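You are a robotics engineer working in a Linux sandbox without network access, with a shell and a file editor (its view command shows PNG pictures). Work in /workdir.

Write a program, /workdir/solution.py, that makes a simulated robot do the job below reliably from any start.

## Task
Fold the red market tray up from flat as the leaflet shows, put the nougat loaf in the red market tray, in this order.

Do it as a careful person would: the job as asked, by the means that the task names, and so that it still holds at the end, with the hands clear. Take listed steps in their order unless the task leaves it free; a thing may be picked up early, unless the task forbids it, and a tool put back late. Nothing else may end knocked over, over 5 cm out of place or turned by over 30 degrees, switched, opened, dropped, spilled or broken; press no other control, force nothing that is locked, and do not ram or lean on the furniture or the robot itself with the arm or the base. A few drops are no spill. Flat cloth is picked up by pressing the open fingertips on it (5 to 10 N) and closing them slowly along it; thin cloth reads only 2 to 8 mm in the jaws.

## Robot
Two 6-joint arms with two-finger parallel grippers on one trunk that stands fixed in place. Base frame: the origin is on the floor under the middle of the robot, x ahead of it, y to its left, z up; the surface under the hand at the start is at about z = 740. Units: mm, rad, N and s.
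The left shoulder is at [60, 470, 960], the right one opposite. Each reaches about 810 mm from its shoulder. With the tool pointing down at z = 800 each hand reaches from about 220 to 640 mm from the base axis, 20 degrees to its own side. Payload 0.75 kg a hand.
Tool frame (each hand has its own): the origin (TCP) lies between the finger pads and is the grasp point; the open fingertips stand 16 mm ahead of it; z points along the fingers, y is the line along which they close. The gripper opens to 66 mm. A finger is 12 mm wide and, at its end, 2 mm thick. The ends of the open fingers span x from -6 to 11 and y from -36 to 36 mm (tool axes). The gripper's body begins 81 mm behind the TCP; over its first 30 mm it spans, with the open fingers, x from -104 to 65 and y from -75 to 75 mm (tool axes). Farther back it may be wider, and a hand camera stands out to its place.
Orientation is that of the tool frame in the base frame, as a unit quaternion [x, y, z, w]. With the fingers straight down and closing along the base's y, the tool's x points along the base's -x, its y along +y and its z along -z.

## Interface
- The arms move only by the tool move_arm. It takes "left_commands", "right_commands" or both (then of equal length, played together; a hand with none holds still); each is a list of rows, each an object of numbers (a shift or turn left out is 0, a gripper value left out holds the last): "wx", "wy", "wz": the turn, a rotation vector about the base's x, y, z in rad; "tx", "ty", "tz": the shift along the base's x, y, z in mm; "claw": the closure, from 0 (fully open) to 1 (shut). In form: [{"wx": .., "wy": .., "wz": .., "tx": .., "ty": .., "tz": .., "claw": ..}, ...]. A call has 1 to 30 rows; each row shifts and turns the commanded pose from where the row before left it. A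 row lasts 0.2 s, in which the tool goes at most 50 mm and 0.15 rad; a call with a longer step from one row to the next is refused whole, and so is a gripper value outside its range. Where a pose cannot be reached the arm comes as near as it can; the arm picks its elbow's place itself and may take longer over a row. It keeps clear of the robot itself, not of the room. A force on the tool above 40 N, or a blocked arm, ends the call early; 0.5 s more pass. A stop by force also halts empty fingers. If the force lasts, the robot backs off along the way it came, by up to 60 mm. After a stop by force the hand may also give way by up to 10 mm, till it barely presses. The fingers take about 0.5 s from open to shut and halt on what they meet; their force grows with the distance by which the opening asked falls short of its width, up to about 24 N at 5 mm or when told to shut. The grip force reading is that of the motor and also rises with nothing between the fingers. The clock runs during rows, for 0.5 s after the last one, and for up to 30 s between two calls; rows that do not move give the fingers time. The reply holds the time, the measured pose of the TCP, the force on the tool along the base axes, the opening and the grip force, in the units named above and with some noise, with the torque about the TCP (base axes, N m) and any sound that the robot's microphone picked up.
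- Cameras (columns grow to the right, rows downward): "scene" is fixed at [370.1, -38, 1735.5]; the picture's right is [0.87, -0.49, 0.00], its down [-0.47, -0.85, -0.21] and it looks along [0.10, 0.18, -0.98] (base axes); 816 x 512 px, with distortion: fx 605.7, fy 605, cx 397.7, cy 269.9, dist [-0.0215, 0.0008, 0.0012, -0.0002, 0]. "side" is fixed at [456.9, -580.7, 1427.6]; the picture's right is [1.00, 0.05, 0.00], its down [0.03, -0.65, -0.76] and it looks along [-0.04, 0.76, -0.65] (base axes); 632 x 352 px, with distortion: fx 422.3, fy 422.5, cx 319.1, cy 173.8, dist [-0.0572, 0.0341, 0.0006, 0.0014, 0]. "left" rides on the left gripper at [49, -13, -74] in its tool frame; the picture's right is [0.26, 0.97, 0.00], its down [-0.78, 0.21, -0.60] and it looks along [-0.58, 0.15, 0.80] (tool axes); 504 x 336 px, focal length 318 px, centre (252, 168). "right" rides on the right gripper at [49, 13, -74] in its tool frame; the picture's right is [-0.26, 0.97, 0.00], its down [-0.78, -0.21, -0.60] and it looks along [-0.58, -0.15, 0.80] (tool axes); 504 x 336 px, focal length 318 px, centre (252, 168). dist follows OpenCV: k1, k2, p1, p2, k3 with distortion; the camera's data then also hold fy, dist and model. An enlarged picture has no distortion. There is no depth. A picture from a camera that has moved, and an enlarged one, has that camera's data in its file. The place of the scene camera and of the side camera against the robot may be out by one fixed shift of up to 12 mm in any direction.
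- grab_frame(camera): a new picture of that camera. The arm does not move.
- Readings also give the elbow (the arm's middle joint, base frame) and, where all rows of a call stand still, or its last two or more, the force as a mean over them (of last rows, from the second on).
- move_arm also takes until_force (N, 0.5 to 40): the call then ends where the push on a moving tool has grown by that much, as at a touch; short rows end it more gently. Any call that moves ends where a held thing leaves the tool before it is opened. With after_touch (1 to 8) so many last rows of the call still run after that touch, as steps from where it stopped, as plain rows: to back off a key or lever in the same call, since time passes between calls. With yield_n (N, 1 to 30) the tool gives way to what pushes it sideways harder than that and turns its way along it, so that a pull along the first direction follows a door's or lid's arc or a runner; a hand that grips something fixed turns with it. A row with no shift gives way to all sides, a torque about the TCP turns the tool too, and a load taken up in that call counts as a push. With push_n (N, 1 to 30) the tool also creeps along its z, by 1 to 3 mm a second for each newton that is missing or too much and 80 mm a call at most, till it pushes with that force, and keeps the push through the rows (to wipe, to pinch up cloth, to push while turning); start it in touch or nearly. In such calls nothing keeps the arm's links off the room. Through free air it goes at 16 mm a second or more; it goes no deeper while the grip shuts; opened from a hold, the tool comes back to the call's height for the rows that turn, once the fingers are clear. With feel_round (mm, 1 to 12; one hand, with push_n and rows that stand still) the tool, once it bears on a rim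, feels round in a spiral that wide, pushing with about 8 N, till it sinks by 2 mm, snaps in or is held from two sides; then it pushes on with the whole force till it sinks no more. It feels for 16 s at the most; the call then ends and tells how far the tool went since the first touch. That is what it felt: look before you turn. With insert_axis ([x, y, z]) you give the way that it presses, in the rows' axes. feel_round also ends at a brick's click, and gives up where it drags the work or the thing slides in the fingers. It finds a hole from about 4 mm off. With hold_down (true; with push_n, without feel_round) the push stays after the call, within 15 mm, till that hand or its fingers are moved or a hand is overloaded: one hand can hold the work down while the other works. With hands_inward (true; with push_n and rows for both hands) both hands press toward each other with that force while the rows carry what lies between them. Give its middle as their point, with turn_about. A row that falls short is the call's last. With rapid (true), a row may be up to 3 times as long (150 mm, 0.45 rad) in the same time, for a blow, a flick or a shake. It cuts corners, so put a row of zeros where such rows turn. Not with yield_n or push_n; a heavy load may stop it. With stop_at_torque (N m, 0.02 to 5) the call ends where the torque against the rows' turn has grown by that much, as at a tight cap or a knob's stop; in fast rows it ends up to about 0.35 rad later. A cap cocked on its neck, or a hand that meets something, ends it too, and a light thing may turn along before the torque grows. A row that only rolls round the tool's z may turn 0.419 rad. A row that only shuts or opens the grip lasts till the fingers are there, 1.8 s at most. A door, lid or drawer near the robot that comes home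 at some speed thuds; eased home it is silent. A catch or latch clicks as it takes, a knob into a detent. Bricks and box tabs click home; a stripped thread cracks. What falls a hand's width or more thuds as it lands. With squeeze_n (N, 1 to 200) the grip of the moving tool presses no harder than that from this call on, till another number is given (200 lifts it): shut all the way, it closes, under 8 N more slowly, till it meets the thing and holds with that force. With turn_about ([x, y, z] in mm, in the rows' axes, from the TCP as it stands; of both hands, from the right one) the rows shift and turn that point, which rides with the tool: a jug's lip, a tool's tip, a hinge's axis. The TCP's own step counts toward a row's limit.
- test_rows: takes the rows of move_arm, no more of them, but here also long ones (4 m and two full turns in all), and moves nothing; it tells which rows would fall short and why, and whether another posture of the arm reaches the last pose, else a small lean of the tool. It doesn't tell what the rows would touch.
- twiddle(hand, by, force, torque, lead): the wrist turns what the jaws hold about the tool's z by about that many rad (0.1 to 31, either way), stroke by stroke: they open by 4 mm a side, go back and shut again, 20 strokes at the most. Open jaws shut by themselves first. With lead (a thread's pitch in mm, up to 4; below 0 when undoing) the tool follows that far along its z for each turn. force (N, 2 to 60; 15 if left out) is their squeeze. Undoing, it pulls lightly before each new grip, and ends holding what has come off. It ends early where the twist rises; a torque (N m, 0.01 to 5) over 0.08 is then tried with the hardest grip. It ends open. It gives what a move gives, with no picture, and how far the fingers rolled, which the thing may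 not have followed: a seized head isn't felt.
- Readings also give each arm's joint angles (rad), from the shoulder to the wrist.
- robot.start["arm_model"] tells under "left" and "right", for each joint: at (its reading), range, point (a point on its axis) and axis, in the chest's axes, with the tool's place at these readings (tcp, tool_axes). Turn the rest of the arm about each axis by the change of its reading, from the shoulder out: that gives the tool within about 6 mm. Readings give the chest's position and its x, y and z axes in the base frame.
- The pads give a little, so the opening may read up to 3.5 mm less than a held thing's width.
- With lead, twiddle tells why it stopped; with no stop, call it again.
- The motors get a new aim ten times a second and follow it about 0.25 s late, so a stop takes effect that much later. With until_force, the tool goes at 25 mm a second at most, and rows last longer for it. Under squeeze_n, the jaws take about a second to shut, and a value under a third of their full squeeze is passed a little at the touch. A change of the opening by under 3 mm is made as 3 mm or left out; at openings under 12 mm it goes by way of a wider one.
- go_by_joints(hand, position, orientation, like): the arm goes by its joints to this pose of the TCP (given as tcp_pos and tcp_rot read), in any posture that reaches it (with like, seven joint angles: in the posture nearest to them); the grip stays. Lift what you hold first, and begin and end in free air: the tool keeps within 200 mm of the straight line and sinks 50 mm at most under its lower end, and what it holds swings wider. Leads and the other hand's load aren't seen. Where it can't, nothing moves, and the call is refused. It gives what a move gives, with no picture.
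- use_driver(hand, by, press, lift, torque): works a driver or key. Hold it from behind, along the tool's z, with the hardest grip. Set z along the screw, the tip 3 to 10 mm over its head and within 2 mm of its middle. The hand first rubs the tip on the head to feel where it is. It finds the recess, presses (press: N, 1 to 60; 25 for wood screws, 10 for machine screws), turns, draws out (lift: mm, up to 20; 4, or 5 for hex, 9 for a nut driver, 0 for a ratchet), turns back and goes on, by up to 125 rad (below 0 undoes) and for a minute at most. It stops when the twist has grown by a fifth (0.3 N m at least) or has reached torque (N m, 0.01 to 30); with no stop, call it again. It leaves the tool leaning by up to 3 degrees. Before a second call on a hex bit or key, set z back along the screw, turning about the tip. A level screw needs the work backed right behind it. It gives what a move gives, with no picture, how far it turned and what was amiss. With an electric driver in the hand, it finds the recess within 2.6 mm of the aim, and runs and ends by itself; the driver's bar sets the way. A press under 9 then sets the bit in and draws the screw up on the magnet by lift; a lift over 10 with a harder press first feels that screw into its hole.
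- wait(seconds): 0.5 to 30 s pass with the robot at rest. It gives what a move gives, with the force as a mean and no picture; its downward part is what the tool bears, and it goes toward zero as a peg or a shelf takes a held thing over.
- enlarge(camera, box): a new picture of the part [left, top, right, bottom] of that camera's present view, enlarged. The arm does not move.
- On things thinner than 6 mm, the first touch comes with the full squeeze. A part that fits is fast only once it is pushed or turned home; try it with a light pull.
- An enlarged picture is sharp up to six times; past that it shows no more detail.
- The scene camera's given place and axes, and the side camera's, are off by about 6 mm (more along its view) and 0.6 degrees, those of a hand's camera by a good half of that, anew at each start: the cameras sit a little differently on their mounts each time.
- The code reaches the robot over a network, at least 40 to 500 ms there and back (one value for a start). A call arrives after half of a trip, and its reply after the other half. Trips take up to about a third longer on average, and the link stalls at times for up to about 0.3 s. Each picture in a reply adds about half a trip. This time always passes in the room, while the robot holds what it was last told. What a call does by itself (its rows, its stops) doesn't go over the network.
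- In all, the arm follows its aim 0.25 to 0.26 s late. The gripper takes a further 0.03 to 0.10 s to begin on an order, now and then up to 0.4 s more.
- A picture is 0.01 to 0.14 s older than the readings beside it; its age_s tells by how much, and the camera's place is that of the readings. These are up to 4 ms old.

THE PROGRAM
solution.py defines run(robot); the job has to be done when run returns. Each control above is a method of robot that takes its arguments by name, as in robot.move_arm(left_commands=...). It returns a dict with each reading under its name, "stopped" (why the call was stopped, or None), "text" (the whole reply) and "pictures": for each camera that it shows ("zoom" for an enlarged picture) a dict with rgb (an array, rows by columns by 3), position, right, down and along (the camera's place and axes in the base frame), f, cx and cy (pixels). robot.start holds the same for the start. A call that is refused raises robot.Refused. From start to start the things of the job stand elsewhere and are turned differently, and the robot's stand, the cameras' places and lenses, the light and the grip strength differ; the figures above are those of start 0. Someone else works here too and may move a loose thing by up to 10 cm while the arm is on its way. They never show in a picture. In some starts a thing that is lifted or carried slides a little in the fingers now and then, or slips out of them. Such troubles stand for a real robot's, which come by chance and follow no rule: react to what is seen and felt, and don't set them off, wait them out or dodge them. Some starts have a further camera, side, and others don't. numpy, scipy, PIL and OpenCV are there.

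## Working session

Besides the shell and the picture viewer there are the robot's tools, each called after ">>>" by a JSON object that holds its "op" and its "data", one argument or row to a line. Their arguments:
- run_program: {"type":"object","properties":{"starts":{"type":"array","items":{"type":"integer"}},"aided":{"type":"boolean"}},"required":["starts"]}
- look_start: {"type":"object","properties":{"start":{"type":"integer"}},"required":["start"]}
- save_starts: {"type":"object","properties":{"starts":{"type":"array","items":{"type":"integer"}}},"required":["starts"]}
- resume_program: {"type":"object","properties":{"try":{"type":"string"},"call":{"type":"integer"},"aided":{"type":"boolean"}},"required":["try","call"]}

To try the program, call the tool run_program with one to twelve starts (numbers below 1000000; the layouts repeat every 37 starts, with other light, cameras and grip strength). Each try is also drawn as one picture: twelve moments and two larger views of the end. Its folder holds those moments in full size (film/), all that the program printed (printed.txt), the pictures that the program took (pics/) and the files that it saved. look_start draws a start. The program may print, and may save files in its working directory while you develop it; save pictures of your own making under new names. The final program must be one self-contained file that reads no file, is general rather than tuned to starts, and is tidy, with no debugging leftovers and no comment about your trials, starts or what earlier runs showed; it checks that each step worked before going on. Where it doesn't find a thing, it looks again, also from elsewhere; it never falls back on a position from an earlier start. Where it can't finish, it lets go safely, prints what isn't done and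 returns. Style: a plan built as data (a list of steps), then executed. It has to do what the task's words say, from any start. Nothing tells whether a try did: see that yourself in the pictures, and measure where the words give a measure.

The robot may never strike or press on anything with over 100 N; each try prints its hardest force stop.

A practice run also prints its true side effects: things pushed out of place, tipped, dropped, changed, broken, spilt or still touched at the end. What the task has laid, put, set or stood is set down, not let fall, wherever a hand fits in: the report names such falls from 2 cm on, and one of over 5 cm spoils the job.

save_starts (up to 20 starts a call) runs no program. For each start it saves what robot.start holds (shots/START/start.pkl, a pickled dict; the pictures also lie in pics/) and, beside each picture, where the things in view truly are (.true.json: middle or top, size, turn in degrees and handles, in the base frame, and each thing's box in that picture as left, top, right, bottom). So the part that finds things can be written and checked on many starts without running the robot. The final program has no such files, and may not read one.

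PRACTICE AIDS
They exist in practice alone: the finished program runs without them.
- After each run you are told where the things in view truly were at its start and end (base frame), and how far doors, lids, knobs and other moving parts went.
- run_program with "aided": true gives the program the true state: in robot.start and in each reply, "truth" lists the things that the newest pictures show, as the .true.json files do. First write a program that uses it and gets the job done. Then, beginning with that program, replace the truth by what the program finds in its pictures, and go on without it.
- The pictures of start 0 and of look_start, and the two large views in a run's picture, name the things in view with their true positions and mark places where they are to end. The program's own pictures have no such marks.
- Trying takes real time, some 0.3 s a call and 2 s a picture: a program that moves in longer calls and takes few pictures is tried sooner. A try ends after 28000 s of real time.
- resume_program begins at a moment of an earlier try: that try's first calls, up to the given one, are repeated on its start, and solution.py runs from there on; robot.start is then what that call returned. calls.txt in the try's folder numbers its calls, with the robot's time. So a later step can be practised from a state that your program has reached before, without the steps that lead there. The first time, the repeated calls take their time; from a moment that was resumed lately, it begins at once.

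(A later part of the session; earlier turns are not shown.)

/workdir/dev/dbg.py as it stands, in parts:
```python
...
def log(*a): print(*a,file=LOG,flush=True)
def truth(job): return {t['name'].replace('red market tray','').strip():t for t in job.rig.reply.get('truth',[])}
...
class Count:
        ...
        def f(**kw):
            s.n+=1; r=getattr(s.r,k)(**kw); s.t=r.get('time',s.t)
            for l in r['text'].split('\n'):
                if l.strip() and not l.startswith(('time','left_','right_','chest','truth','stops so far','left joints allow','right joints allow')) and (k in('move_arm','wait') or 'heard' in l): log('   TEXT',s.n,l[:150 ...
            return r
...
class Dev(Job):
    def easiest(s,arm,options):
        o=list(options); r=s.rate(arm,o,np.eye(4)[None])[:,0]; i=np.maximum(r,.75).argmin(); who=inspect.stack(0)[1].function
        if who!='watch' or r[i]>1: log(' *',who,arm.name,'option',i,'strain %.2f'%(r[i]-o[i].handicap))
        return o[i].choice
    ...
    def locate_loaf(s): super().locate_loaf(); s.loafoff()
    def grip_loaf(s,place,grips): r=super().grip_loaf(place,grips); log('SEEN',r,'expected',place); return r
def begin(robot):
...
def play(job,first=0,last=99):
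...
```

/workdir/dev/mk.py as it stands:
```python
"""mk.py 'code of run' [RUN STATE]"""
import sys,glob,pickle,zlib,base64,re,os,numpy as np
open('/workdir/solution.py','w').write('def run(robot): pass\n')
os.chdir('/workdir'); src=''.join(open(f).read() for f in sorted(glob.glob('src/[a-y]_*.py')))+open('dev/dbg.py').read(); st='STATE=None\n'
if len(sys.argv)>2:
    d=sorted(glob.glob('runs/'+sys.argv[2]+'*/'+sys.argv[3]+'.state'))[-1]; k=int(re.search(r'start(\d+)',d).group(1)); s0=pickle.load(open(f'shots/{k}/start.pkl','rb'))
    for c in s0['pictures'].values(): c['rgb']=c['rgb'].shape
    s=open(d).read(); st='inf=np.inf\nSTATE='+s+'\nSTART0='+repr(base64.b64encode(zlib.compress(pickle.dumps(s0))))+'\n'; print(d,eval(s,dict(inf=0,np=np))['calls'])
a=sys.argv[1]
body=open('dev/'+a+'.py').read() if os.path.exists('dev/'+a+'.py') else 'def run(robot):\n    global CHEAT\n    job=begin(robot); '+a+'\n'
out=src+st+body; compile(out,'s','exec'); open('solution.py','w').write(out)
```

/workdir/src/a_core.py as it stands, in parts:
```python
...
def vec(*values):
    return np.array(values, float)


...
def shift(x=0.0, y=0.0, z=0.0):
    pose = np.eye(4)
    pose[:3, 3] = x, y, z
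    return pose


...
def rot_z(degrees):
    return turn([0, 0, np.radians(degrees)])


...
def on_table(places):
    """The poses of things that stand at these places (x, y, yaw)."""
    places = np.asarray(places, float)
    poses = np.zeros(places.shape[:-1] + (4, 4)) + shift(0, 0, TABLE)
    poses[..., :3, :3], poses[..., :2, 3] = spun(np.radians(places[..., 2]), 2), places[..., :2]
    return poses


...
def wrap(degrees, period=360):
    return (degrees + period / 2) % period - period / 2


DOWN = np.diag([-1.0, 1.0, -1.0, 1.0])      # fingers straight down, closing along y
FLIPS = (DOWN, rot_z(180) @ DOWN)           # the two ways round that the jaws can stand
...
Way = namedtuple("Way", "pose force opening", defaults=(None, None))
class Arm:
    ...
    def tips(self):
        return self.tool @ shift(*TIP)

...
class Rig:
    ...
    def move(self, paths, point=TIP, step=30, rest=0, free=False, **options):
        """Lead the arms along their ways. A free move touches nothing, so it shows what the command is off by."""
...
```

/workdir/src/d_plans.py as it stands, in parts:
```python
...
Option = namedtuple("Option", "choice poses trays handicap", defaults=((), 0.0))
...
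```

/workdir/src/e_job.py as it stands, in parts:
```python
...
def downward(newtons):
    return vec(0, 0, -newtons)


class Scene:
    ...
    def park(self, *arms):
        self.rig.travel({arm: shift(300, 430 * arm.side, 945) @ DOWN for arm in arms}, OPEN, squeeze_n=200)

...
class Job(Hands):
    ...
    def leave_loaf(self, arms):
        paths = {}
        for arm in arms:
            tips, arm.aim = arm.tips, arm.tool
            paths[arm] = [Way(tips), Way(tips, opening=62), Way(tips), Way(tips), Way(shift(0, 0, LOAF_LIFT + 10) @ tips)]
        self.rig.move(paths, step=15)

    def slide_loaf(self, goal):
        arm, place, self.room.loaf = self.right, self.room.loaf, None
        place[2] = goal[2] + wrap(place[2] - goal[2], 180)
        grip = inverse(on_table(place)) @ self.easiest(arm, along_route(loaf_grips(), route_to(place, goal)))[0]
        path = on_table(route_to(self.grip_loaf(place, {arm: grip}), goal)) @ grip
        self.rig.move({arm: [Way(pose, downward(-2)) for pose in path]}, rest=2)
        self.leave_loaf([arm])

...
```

```bash
cd /workdir && for r in 061 062 065 066; do dev/C $r . 150 | grep -v "^LOAF\|^SEEN\|^ \*" | head -48; done; cat dev/e35.py
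```

```text
runs/061_start0/
=== S 5
   41 travel<grip_loaf  r e[0,1,1] r[0,0,1] F[2,-2,2] w66.0 | @428,219/83 loaf447,-132,757/-13
   42 grip_loaf<grip_loaf  r e[-1,-1,0] r[0,0,0] F[2,-1,2] w66.0 | 
   44 grip_loaf<grip_loaf  r e[0,-1,0] r[0,0,0] F[1,-2,2] w66.0 | 
   45 grip_loaf<grip_loaf  r e[0,0,-2] r[0,0,0] F[2,-2,4] w46.8 | loaf446,-134,757/-13
force 3.2 {'name': 'nougat loaf', 'centre': [446.0, -134.0, 757.0], 'size': [144.0, 54.0, 34.0], 'yaw': -13.0, 'tilt': 0, 'foot_top_z': [740.0, 774.0]
   46 <module><_run_code  r e[-2,1,-4] r[0,1,0] F[1,0,-7] w46.8 | loaf445,-135,765/-14
force 3.9 {'name': 'nougat loaf', 'centre': [445.0, -135.0, 765.0], 'size': [144.0, 54.0, 34.0], 'yaw': -14.0, 'tilt': 1, 'foot_top_z': [747.0, 784.0]
w 46.8 [ 0.2  1.3 -6.2] {'name': 'nougat loaf', 'centre': [446.0, -134.0, 766.0], 'size': [144.0, 54.0, 34.0], 'yaw': -14.0, 'tilt': 5, 'foot_top_z': 
w 46.8 [ 2.1  1.4 -6.2] {'name': 'nougat loaf', 'centre': [448.0, -133.0, 767.0], 'size': [144.0, 54.0, 34.0], 'yaw': -14.0, 'tilt': 8, 'foot_top_z': 
   49 <module><_run_code  r e[-3,-1,-3] r[0,0,0] F[6,-6,-6] w46.8 | loaf447,-136,758/-14
{'name': 'nougat loaf', 'centre': [447.0, -136.0, 758.0], 'size': [144.0, 54.0, 34.0], 'yaw': -14.0, 'tilt': 1, 'foot_top_z': [740.0, 776.0]}
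   50 <module><_run_code  r e[-2,-3,2] r[0,0,0] F[-1,-1,5] w47.0 | 
   51 release<<module>  r e[-1,1,-2] r[0,0,0] F[0,1,-4] w65.8 | 
=== S 6
   53 grip_loaf<grip_loaf  r e[0,0,0] r[0,0,0] F[1,0,2] w65.8 | 
   55 grip_loaf<grip_loaf  r e[0,0,0] r[0,0,0] F[2,-1,2] w65.8 | 
   56 grip_loaf<grip_loaf  r e[-2,1,-2] r[0,0,1] F[-3,3,2] w46.3 | loaf447,-138,757/-13
force 4.3 {'name': 'nougat loaf', 'centre': [447.0, -138.0, 757.0], 'size': [144.0, 54.0, 34.0], 'yaw': -13.0, 'tilt': 0, 'foot_top_z': [740.0, 774.0]
   57 <module><_run_code  r e[-1,1,-3] r[0,1,0] F[1,0,-7] w46.1 | 
force 3.4 {'name': 'nougat loaf', 'centre': [447.0, -138.0, 757.0], 'size': [144.0, 54.0, 34.0], 'yaw': -13.0, 'tilt': 1, 'foot_top_z': [740.0, 775.0]
w 46.1 [ 1.3  1.  -5.7] {'name': 'nougat loaf', 'centre': [448.0, -137.0, 759.0], 'size': [144.0, 54.0, 34.0], 'yaw': -13.0, 'tilt': 0, 'foot_top_z': 
w 46.1 [ 1.9  0.9 -5.6] {'name': 'nougat loaf', 'centre': [449.0, -137.0, 761.0], 'size': [144.0, 54.0, 34.0], 'yaw': -13.0, 'tilt': 0, 'foot_top_z': 
   60 <module><_run_code  r e[0,0,-2] r[0,0,0] F[7,-7,-6] w46.1 | 
{'name': 'nougat loaf', 'centre': [448.0, -137.0, 757.0], 'size': [144.0, 54.0, 34.0], 'yaw': -13.0, 'tilt': 0, 'foot_top_z': [740.0, 774.0]}
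   61 <module><_run_code  r e[-1,-2,4] r[0,0,0] F[0,0,7] w46.6 | 
   62 release<<module>  r e[-1,-1,-2] r[0,0,0] F[0,1,-4] w66.0 | 
=== S 6.8
   64 grip_loaf<grip_loaf  r e[-1,1,-1] r[0,0,0] F[-5,6,0] w66.0 | 
   66 grip_loaf<grip_loaf  r e[0,1,0] r[0,0,0] F[2,-1,1] w66.0 | 
   67 grip_loaf<grip_loaf  r e[0,1,-1] r[0,0,0] F[-1,0,4] w45.6 | 
force 5.7 {'name': 'nougat loaf', 'centre': [448.0, -139.0, 757.0], 'size': [144.0, 54.0, 34.0], 'yaw': -14.0, 'tilt': 0, 'foot_top_z': [740.0, 774.0]
   68 <module><_run_code  r e[-1,1,-4] r[0,0,0] F[2,-1,-7] w45.6 | loaf447,-140,765/-14
force 4.1 {'name': 'nougat loaf', 'centre': [447.0, -140.0, 765.0], 'size': [144.0, 54.0, 34.0], 'yaw': -14.0, 'tilt': 0, 'foot_top_z': [748.0, 783.0]
w 45.6 [ 2.4  2.3 -7.3] {'name': 'nougat loaf', 'centre': [448.0, -139.0, 767.0], 'size': [144.0, 54.0, 34.0], 'yaw': -14.0, 'tilt': 0, 'foot_top_z': 
w 45.6 [ 3.7  3.2 -6. ] {'name': 'nougat loaf', 'centre': [449.0, -138.0, 769.0], 'size': [144.0, 54.0, 34.0], 'yaw': -14.0, 'tilt': 0, 'foot_top_z': 
   71 <module><_run_code  r e[-1,-1,-2] r[0,0,0] F[7,-6,-6] w45.6 | loaf449,-140,757/-14
{'name': 'nougat loaf', 'centre': [449.0, -140.0, 757.0], 'size': [144.0, 54.0, 34.0], 'yaw': -14.0, 'tilt': 0, 'foot_top_z': [740.0, 774.0]}
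   72 <module><_run_code  r e[0,-1,2] r[0,0,0] F[0,0,5] w45.6 | 
   73 release<<module>  r e[0,1,-3] r[0,0,0] F[0,0,-4] w65.5 | 
runs/062_start0/
=== S 8.5
   41 travel<grip_loaf  r e[0,1,1] r[0,0,1] F[2,-2,2] w66.0 | @428,219/83 loaf447,-132,757/-13
   42 grip_loaf<grip_loaf  r e[-1,-1,0] r[0,0,0] F[2,-1,2] w66.0 | 
   44 grip_loaf<grip_loaf  r e[0,-1,0] r[0,0,0] F[1,-2,2] w66.0 | 
   45 grip_loaf<grip_loaf  r e[-1,0,-1] r[0,0,0] F[-3,2,3] w44.4 | loaf446,-134,757/-14
force 6.5 {'name': 'nougat loaf', 'centre': [446.0, -134.0, 757.0], 'size': [144.0, 54.0, 34.0], 'yaw': -14.0, 'tilt': 0, 'foot_top_z': [740.0, 774.0]
   46 <module><_run_code  r e[-1,-1,-2] r[0,0,0] F[3,-2,-6] w43.2 | loaf447,-134,759/-14
force 7.5 {'name': 'nougat loaf', 'centre': [447.0, -134.0, 759.0], 'size': [144.0, 54.0, 34.0], 'yaw': -14.0, 'tilt': 0, 'foot_top_z': [741.0, 776.0]
w 42.5 [ 1.5  2.5 -5.6] {'name': 'nougat loaf', 'centre': [447.0, -134.0, 759.0], 'size': [144.0, 54.0, 34.0], 'yaw': -14.0, 'tilt': 0, 'foot_top_z': 
w 42.5 [ 2.3  2.  -5.7] {'name': 'nougat loaf', 'centre': [448.0, -133.0, 760.0], 'size': [144.0, 54.0, 34.0], 'yaw': -14.0, 'tilt': 0, 'foot_top_z': 
   49 <module><_run_code  r e[-2,-1,-2] r[0,0,0] F[7,-7,-6] w42.5 | loaf447,-135,757/-14
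{'name': 'nougat loaf', 'centre': [447.0, -135.0, 757.0], 'size': [144.0, 54.0, 34.0], 'yaw': -14.0, 'tilt': 0, 'foot_top_z': [740.0, 774.0]}
   50 <module><_run_code  r e[0,-3,4] r[-1,0,0] F[1,-1,6] w42.5 | 
   51 release<<module>  r e[-2,0,-2] r[0,0,0] F[0,0,-4] w66.0 | 
=== S 10
   53 grip_loaf<grip_loaf  r e[-1,-1,-2] r[0,0,0] F[-2,1,1] w66.0 | 
   55 grip_loaf<grip_loaf  r e[0,0,1] r[0,0,0] F[2,-1,2] w66.0 | 
   56 grip_loaf<grip_loaf  r e[-1,0,-1] r[0,0,0] F[0,1,4] w40.3 | 
   57 release<grip_loaf  r e[-1,0,-2] r[0,0,0] F[1,-1,-3] w65.8 | 
   63 grip_loaf<grip_loaf  r e[0,1,-1] r[0,0,0] F[-5,4,0] w65.8 | 
   65 grip_loaf<grip_loaf  r e[0,0,1] r[0,0,0] F[0,-2,2] w65.8 | 
   66 grip_loaf<grip_loaf  r e[-1,0,-1] r[0,0,0] F[0,2,2] w39.8 | loaf446,-139,757/-13
   67 release<grip_loaf  r e[-1,0,-3] r[0,0,0] F[0,0,-3] w65.8 | 
   73 grip_loaf<grip_loaf  r e[-1,0,-1] r[0,0,0] F[-4,3,1] w65.8 | 
   75 grip_loaf<grip_loaf  r e[1,0,1] r[0,0,0] F[1,0,2] w65.8 | 
   76 grip_loaf<grip_loaf  r e[-1,0,-1] r[0,0,0] F[-3,2,3] w39.8 | 
   77 release<grip_loaf  r e[0,0,-3] r[0,0,0] F[0,-1,-3] w65.8 | 
runs/065_start4/
   41 travel<grip_loaf  r e[0,-1,1] r[0,0,0] F[1,1,3] w65.9 | @521,219/13 loaf416,-117,757/-87
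   42 grip_loaf<grip_loaf  r e[0,-1,0] r[0,0,0] F[-6,-4,1] w65.9 | 
   44 grip_loaf<grip_loaf  r e[0,0,1] r[0,0,0] F[1,1,2] w65.9 | 
   45 grip_loaf<grip_loaf  r e[0,-1,0] r[0,0,0] F[1,0,4] w45.6 | 
   rel grip [ -1.2   2.1 -12.2] z 0.0 tilt 0 w 45.6 f 4.9 tip [ 416.3 -116.5  744.8] t 139.4
   46 take<<module>  r e[-1,-2,-4] r[0,0,0] F[5,4,-8] w44.8 | loaf414,-119,757/-87
   rel lift [ -1.4   2.  -12.3] z 0.0 tilt 0 w 44.8 f 5.7 tip [ 415.2 -117.8  744.7] t 140.7
   47 take<<module>  r e[-1,-2,-5] r[-1,0,0] F[3,3,-8] w44.6 | loaf414,-119,761/-87
   rel lift [ -1.8   1.8 -12. ] z 4.0 tilt 0 w 44.6 f 5.4 tip [ 415.  -118.2  749. ] t 141.8
   48 take<<module>  r e[-1,-2,-4] r[0,0,0] F[2,2,-7] w44.6 | loaf415,-119,767/-87
   rel lift [ -1.4   1.5 -11.8] z 10.0 tilt 0 w 44.6 f 4.8 tip [ 415.7 -117.9  755.2] t 142.8
   49 take<<module>  r e[-1,-2,-4] r[0,0,0] F[1,1,-8] w44.6 | loaf415,-119,772/-87
   rel lift [ -1.4   1.6 -12.2] z 15.0 tilt 0 w 44.6 f 5.3 tip [ 415.8 -117.9  759.8] t 144.0
   rel s5.5 [ -0.9   2.2 -12.4] z 16.0 tilt 0 w 44.6 f 5.8 tip [ 416.4 -117.3  760.6] t 145.9
   rel s4.5 [ -1.6   1.5 -12.4] z 17.0 tilt 0 w 44.6 f 5.5 tip [ 416.7 -117.1  761.6] t 147.8
   rel s3.5 [-1.6  2.2  6.6] z 0.0 tilt 0 w 45.4 f 4.1 tip [ 417.5 -115.8  763.6] t 149.7
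   53 drop<<module>  r e[3,-1,3] r[0,0,0] F[3,2,4] w46.4 | loaf418,-116,757/-86
   54 release<drop  r e[1,0,-1] r[0,0,0] F[1,0,-3] w65.9 | 
   56 grip_loaf<grip_loaf  r e[1,-2,-1] r[0,0,0] F[-6,-3,1] w65.9 | 
   58 grip_loaf<grip_loaf  r e[0,-1,1] r[0,0,0] F[2,2,2] w65.9 | 
   59 grip_loaf<grip_loaf  r e[-1,-1,-1] r[0,0,0] F[1,0,2] w45.4 | 
   rel grip [ -1.7   2.1 -12.8] z 0.0 tilt 0 w 45.4 f 4.9 tip [ 418.4 -116.1  744.2] t 163.7
   60 take<<module>  r e[-1,-1,-3] r[0,0,0] F[7,4,-7] w44.8 | loaf417,-117,759/-86
   rel lift [ -2.1   1.7 -13.4] z 2.0 tilt 0 w 44.8 f 5.0 tip [ 418.  -116.5  745.6] t 164.8
   61 take<<module>  r e[-2,-1,-4] r[0,0,0] F[4,3,-9] w44.3 | 
   rel lift [-1.9  1.3 -8.8] z 1.0 tilt 1 w 44.3 f 5.6 tip [ 417.6 -116.3  750.2] t 165.8
   62 take<<module>  r e[-3,-2,-4] r[-1,1,0] F[1,0,-8] w44.3 | loaf416,-118,763/-86
   rel lift [-1.7  1.7 -8.1] z 5.0 tilt 1 w 44.3 f 4.7 tip [ 416.9 -117.1  754.9] t 167.0
   63 take<<module>  r e[0,0,-1] r[0,0,0] F[3,2,-7] w44.3 | loaf418,-116,771/-86
   rel lift [-1.9  1.8 -8.4] z 13.0 tilt 0 w 44.3 f 5.6 tip [ 419.2 -115.2  762.6] t 168.0
   rel {'ty': 3}1 [-1.6  1.3 -8.8] z 16.0 tilt 0 w 44.3 f 5.9 tip [ 419.6 -111.9  765.2] t 169.1
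   rel {'ty': 3}1 [-1.9  1.6 -8.5] z 19.0 tilt 0 w 44.3 f 5.0 tip [ 420.  -108.2  768.6] t 170.2
   rel {'ty': 3}1 [-2.   1.1 -8.1] z 22.0 tilt 1 w 44.3 f 5.4 tip [ 420.6 -104.3  771.9] t 171.3
   rel {'ty': 3}1 [-1.5  1.8 -8.4] z 27.0 tilt 1 w 44.3 f 5.6 tip [422.3 -99.7 776.6] t 172.3
   rel {'ty': 3}5 [-1.8  1.9 -8.1] z 28.0 tilt 1 w 44.3 f 5.2 tip [423.3 -85.  777.9] t 174.3
   rel {'ty': -3}9 [-1.7  2.2 -8.4] z 16.0 tilt 0 w 44.3 f 5.7 tip [ 419.5 -109.9  764.6] t 176.9
   rel {'tx': 3}5 [-2.1  1.4 -8.3] z 27.0 tilt 1 w 44.3 f 5.2 tip [ 436.  -109.3  777.7] t 178.8
   rel {'tx': -3}5 [-1.3  1.5 -8.1] z 16.0 tilt 0 w 44.3 f 5.6 tip [ 421.9 -112.6  764.9] t 180.6
   rel {'ty': 10}3 [-1.8  1.5 -8.4] z 27.0 tilt 1 w 44.3 f 5.5 tip [422.  -82.  777.6] t 182.1
   rel {'ty': -10}3 [-2.1  1.6 -8. ] z 16.0 tilt 0 w 44.3 f 5.7 tip [ 420.  -111.4  765. ] t 183.6
   rel {'ty': 25}2 [-1.5  1.5 -8.9] z 27.0 tilt 1 w 44.3 f 5.6 tip [422.  -60.7 777.1] t 184.9
   rel {'ty': -25}2 [-1.3  1.3 -8.4] z 17.0 tilt 0 w 44.3 f 5.5 tip [ 421.6 -112.6  765.6] t 186.1
   76 drop<<module>  r e[-1,0,3] r[0,0,0] F[-3,-1,6] w44.6 | loaf417,-117,757/-85
   77 release<drop  r e[-1,-1,-1] r[0,0,0] F[0,0,-4] w65.6 | 
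runs/066_start0/
   41 travel<grip_loaf  r e[0,1,1] r[0,0,1] F[2,-2,2] w66.0 | @428,219/83 loaf447,-132,757/-13
   42 grip_loaf<grip_loaf  r e[-1,-1,0] r[0,0,0] F[2,-1,2] w66.0 | 
   44 grip_loaf<grip_loaf  r e[-1,-1,0] r[0,0,0] F[1,-2,2] w66.0 | 
   45 grip_loaf<grip_loaf  r e[-2,1,-2] r[0,0,0] F[-3,2,1] w45.6 | loaf446,-135,757/-14
   46 <module><_run_code  r e[-2,0,-4] r[0,1,0] F[1,-1,-7] w45.6 | loaf446,-135,773/-14
   47 <module><_run_code  r e[-1,0,1] r[0,0,0] F[-7,6,-2] w45.6 | loaf447,-103,779/-14
   48 <module><_run_code  r e[-1,1,-4] r[0,0,0] F[7,-7,-6] w45.6 | loaf446,-133,774/-14
   49 <module><_run_code  r e[-2,-1,1] r[0,0,0] F[-6,5,-2] w45.6 | loaf477,-135,778/-14
   50 <module><_run_code  r e[0,1,-3] r[0,0,0] F[6,-6,-6] w45.6 | loaf446,-133,774/-14
   51 <module><_run_code  r e[0,0,-1] r[0,0,0] F[3,-2,-2] w45.6 | loaf446,-133,776/-14
RES S 7 w 45.6 f 4.2 up:+4(z16) y:-1(z21) -y:+0(z16) x:+0(z20) -x:-0(z16) z:+0(z19)
   52 <module><_run_code  r e[-1,1,0] r[0,0,0] F[-2,2,5] w45.8 | loaf444,-134,757/-14
   53 release<<module>  r e[0,-1,0] r[0,0,0] F[3,-2,-2] w66.0 | 
   55 grip_loaf<grip_loaf  r e[0,-1,-1] r[0,0,0] F[-4,3,1] w66.0 | 
   57 grip_loaf<grip_loaf  r e[0,0,1] r[0,0,0] F[1,-2,3] w66.0 | 
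   58 grip_loaf<grip_loaf  r e[0,0,-1] r[0,0,0] F[2,-1,6] w45.4 | loaf443,-136,757/-14
   59 <module><_run_code  r e[-1,1,-4] r[0,0,0] F[1,0,-7] w45.4 | loaf442,-137,775/-14
   60 <module><_run_code  r e[0,1,1] r[0,0,0] F[-7,5,-2] w45.4 | loaf442,-105,781/-14
   61 <module><_run_code  r e[-2,1,-3] r[0,0,0] F[7,-6,-7] w45.4 | loaf442,-137,777/-14
   62 <module><_run_code  r e[-2,0,1] r[0,0,0] F[-5,6,-2] w45.4 | loaf474,-137,781/-14
   63 <module><_run_code  r e[0,1,-3] r[0,0,0] F[7,-7,-8] w45.4 | loaf443,-136,775/-14
   64 <module><_run_code  r e[0,1,-4] r[0,0,0] F[3,-2,-3] w45.4 | 
RES S 7 w 45.4 f 4.3 up:+1(z18) y:-1(z23) -y:-0(z19) x:+0(z23) -x:+2(z17) z:-0(z16)
   65 <module><_run_code  r e[-1,1,1] r[0,0,0] F[-3,2,6] w45.8 | loaf442,-137,757/-14
   66 release<<module>  r e[-1,1,-3] r[0,0,0] F[0,0,-4] w65.8 | 
   68 grip_loaf<grip_loaf  r e[-1,0,-1] r[0,0,0] F[-5,5,1] w65.8 | 
   70 grip_loaf<grip_loaf  r e[-1,-1,1] r[0,0,0] F[0,-1,3] w65.8 | 
   71 grip_loaf<grip_loaf  r e[-1,1,-2] r[0,0,0] F[-2,3,2] w45.6 | loaf440,-140,757/-15
   72 <module><_run_code  r e[-1,0,-3] r[0,0,0] F[1,1,-7] w45.6 | loaf441,-139,777/-15
   73 <module><_run_code  r e[0,0,2] r[-1,0,0] F[-6,6,-3] w45.6 | loaf441,-108,782/-15
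   74 <module><_run_code  r e[-1,0,-3] r[0,0,0] F[6,-7,-6] w45.6 | loaf442,-139,778/-14
   75 <module><_run_code  r e[-2,-1,0] r[0,0,0] F[-6,7,-2] w45.6 | loaf473,-140,781/-15
   76 <module><_run_code  r e[1,0,-3] r[0,0,0] F[7,-6,-7] w45.6 | loaf441,-137,778/-14
   77 <module><_run_code  r e[1,1,-1] r[0,0,0] F[0,1,-2] w45.6 | 
RES S 7 w 45.6 f 4.1 up:+1(z20) y:-0(z24) -y:-0(z20) x:+0(z23) -x:-0(z20) z:+1(z22)
   78 <module><_run_code  r e[0,2,-2] r[0,0,0] F[1,-1,2] w45.6 | loaf440,-138,757/-15
   79 release<<module>  r e[0,0,-2] r[0,0,0] F[0,-1,-4] w65.5 | 
   81 grip_loaf<grip_loaf  r e[0,0,-1] r[0,0,0] F[-6,6,2] w65.5 | 
   83 grip_loaf<grip_loaf  r e[-1,0,-1] r[0,0,0] F[0,0,2] w65.5 | 
   84 grip_loaf<grip_loaf  r e[-1,1,-2] r[0,0,0] F[-1,1,3] w45.6 | loaf438,-141,757/-15
   85 <module><_run_code  r e[-1,1,-3] r[0,0,0] F[2,-1,-6] w46.1 | 
RES S 7 w 46.1 f 5.7 up:+21(z0)
   86 <module><_run_code  r e[3,0,3] r[0,-1,0] F[1,1,5] w45.8 | loaf440,-138,757/-15
   87 release<<module>  r e[0,-1,-1] r[0,0,0] F[0,0,-3] w65.8 | 
   89 grip_loaf<grip_loaf  r e[-1,0,-1] r[0,0,0] F[-5,5,1] w65.8 | 
   91 grip_loaf<grip_loaf  r e[-1,-1,1] r[0,0,0] F[1,0,2] w65.8 | 
   92 grip_loaf<grip_loaf  r e[-1,0,-1] r[0,0,0] F[-2,1,4] w40.1 | loaf439,-140,757/-16
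def run(robot):
    global CHEAT,LOAF_SQUEEZE
    job=begin(robot); CHEAT=True; arm=job.right; rig=job.rig; W=downward(-3.2)
    def rel():
        t=truth(job)['nougat loaf']; p=carry(inverse(arm.tips),np.array(t['centre'])); return p[2],t['foot_top_z'][0]-740
    for S in SQ:
        LOAF_SQUEEZE=S
        for _ in range(3):
            try: place,grip=job.grip_loaf(job.room.loaf.copy()); break
            except Missed: job.park(arm); job.locate_loaf()
        pose=on_table(place)@grip; r0,_=rel(); out=[]; up=shift(0,0,22)@pose
        for tag,ways,step in [('up',[up],5),('y',[shift(0,30,0)@up],8),('-y',[up],8),('x',[shift(30,0,0)@up],15),('-x',[up],15),('z',[shift(0,0,6)@up,up],6)]:
            rig.move({arm:[Way(p,W) for p in ways]},step=step); r,z=rel(); out.append('%s:%+.0f(z%d)'%(tag,r-r0,z)); r0=r
            if z<1: break
        log('RES S',S,'w',arm.opening,'f',rig.reply['right_gripper_force'],*out)
        rig.move({arm:[Way(pose)]},step=4,rest=2); arm.aim=arm.tool; job.release(arm,arm.tips,OPEN); job.room.loaf=place
SQ=(7,7,7,7,12,12,12,12)
```

```bash
cd /workdir
cat > dev/e37.py <<'E'
def run(robot):
    global CHEAT,LOAF_SQUEEZE
    job=begin(robot); play(job,0,0); arm=job.right; rig=job.rig; W=downward(-3.2)
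    def rel():
        t=truth(job)['nougat loaf']; return t['centre'][2]-arm.tips[2,3],t['foot_top_z'][0]-740,t['tilt']
    goal=vec(430,-200,90)
    for _ in range(3):
        try: job.slide_loaf(goal); job.room.loaf=goal.copy(); break
        except Missed: job.park(arm); job.locate_loaf()
    for S,z in SQ:
        LOAF_SQUEEZE=S; grip=shift(0,0,z)@rot_z(180)@DOWN
        for _ in range(3):
            p0=job.room.loaf.copy(); p0[2]=90+wrap(p0[2]-90,180)
            grip=job.easiest(arm,[Option(g,[on_table(p0)@g]) for g in (shift(0,0,z)@f for f in FLIPS)])
            try: place=job.grip_loaf(p0,{arm:grip}); break
            except Missed: job.park(arm); job.locate_loaf()
        pose=on_table(place)@grip; r0,_,_=rel(); out=[]; up=shift(0,0,18)@pose; w0=arm.opening
        for tag,ways,step in [('up',[up],3),('wait',[up]*10,3),('y',[shift(0,40,0)@up],10),('-y',[up],10),('x',[shift(30,0,0)@up,up],10)]:
            rig.move({arm:[Way(p,W) for p in ways]},step=step); r,h,tl=rel(); out.append('%s:%+.0f(z%d t%d)'%(tag,r-r0,h,tl)); r0=r
            if h<1 and tl<2: break
        log('RES S',S,'z',z,'w',w0,arm.opening,*out)
        rig.move({arm:[Way(pose)]},step=4,rest=2); job.leave_loaf([arm]); t=truth(job)['nougat loaf']; job.room.loaf=vec(*t['centre'][:2],t['yaw'])
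SQ=[(4,5),(5,5),(5,12),(5.5,5),(6,5),(6,12),(6.5,5),(6.5,5),(6.5,12)]
E
python3 dev/mk.py e37 && echo ok
```

```text
ok
```

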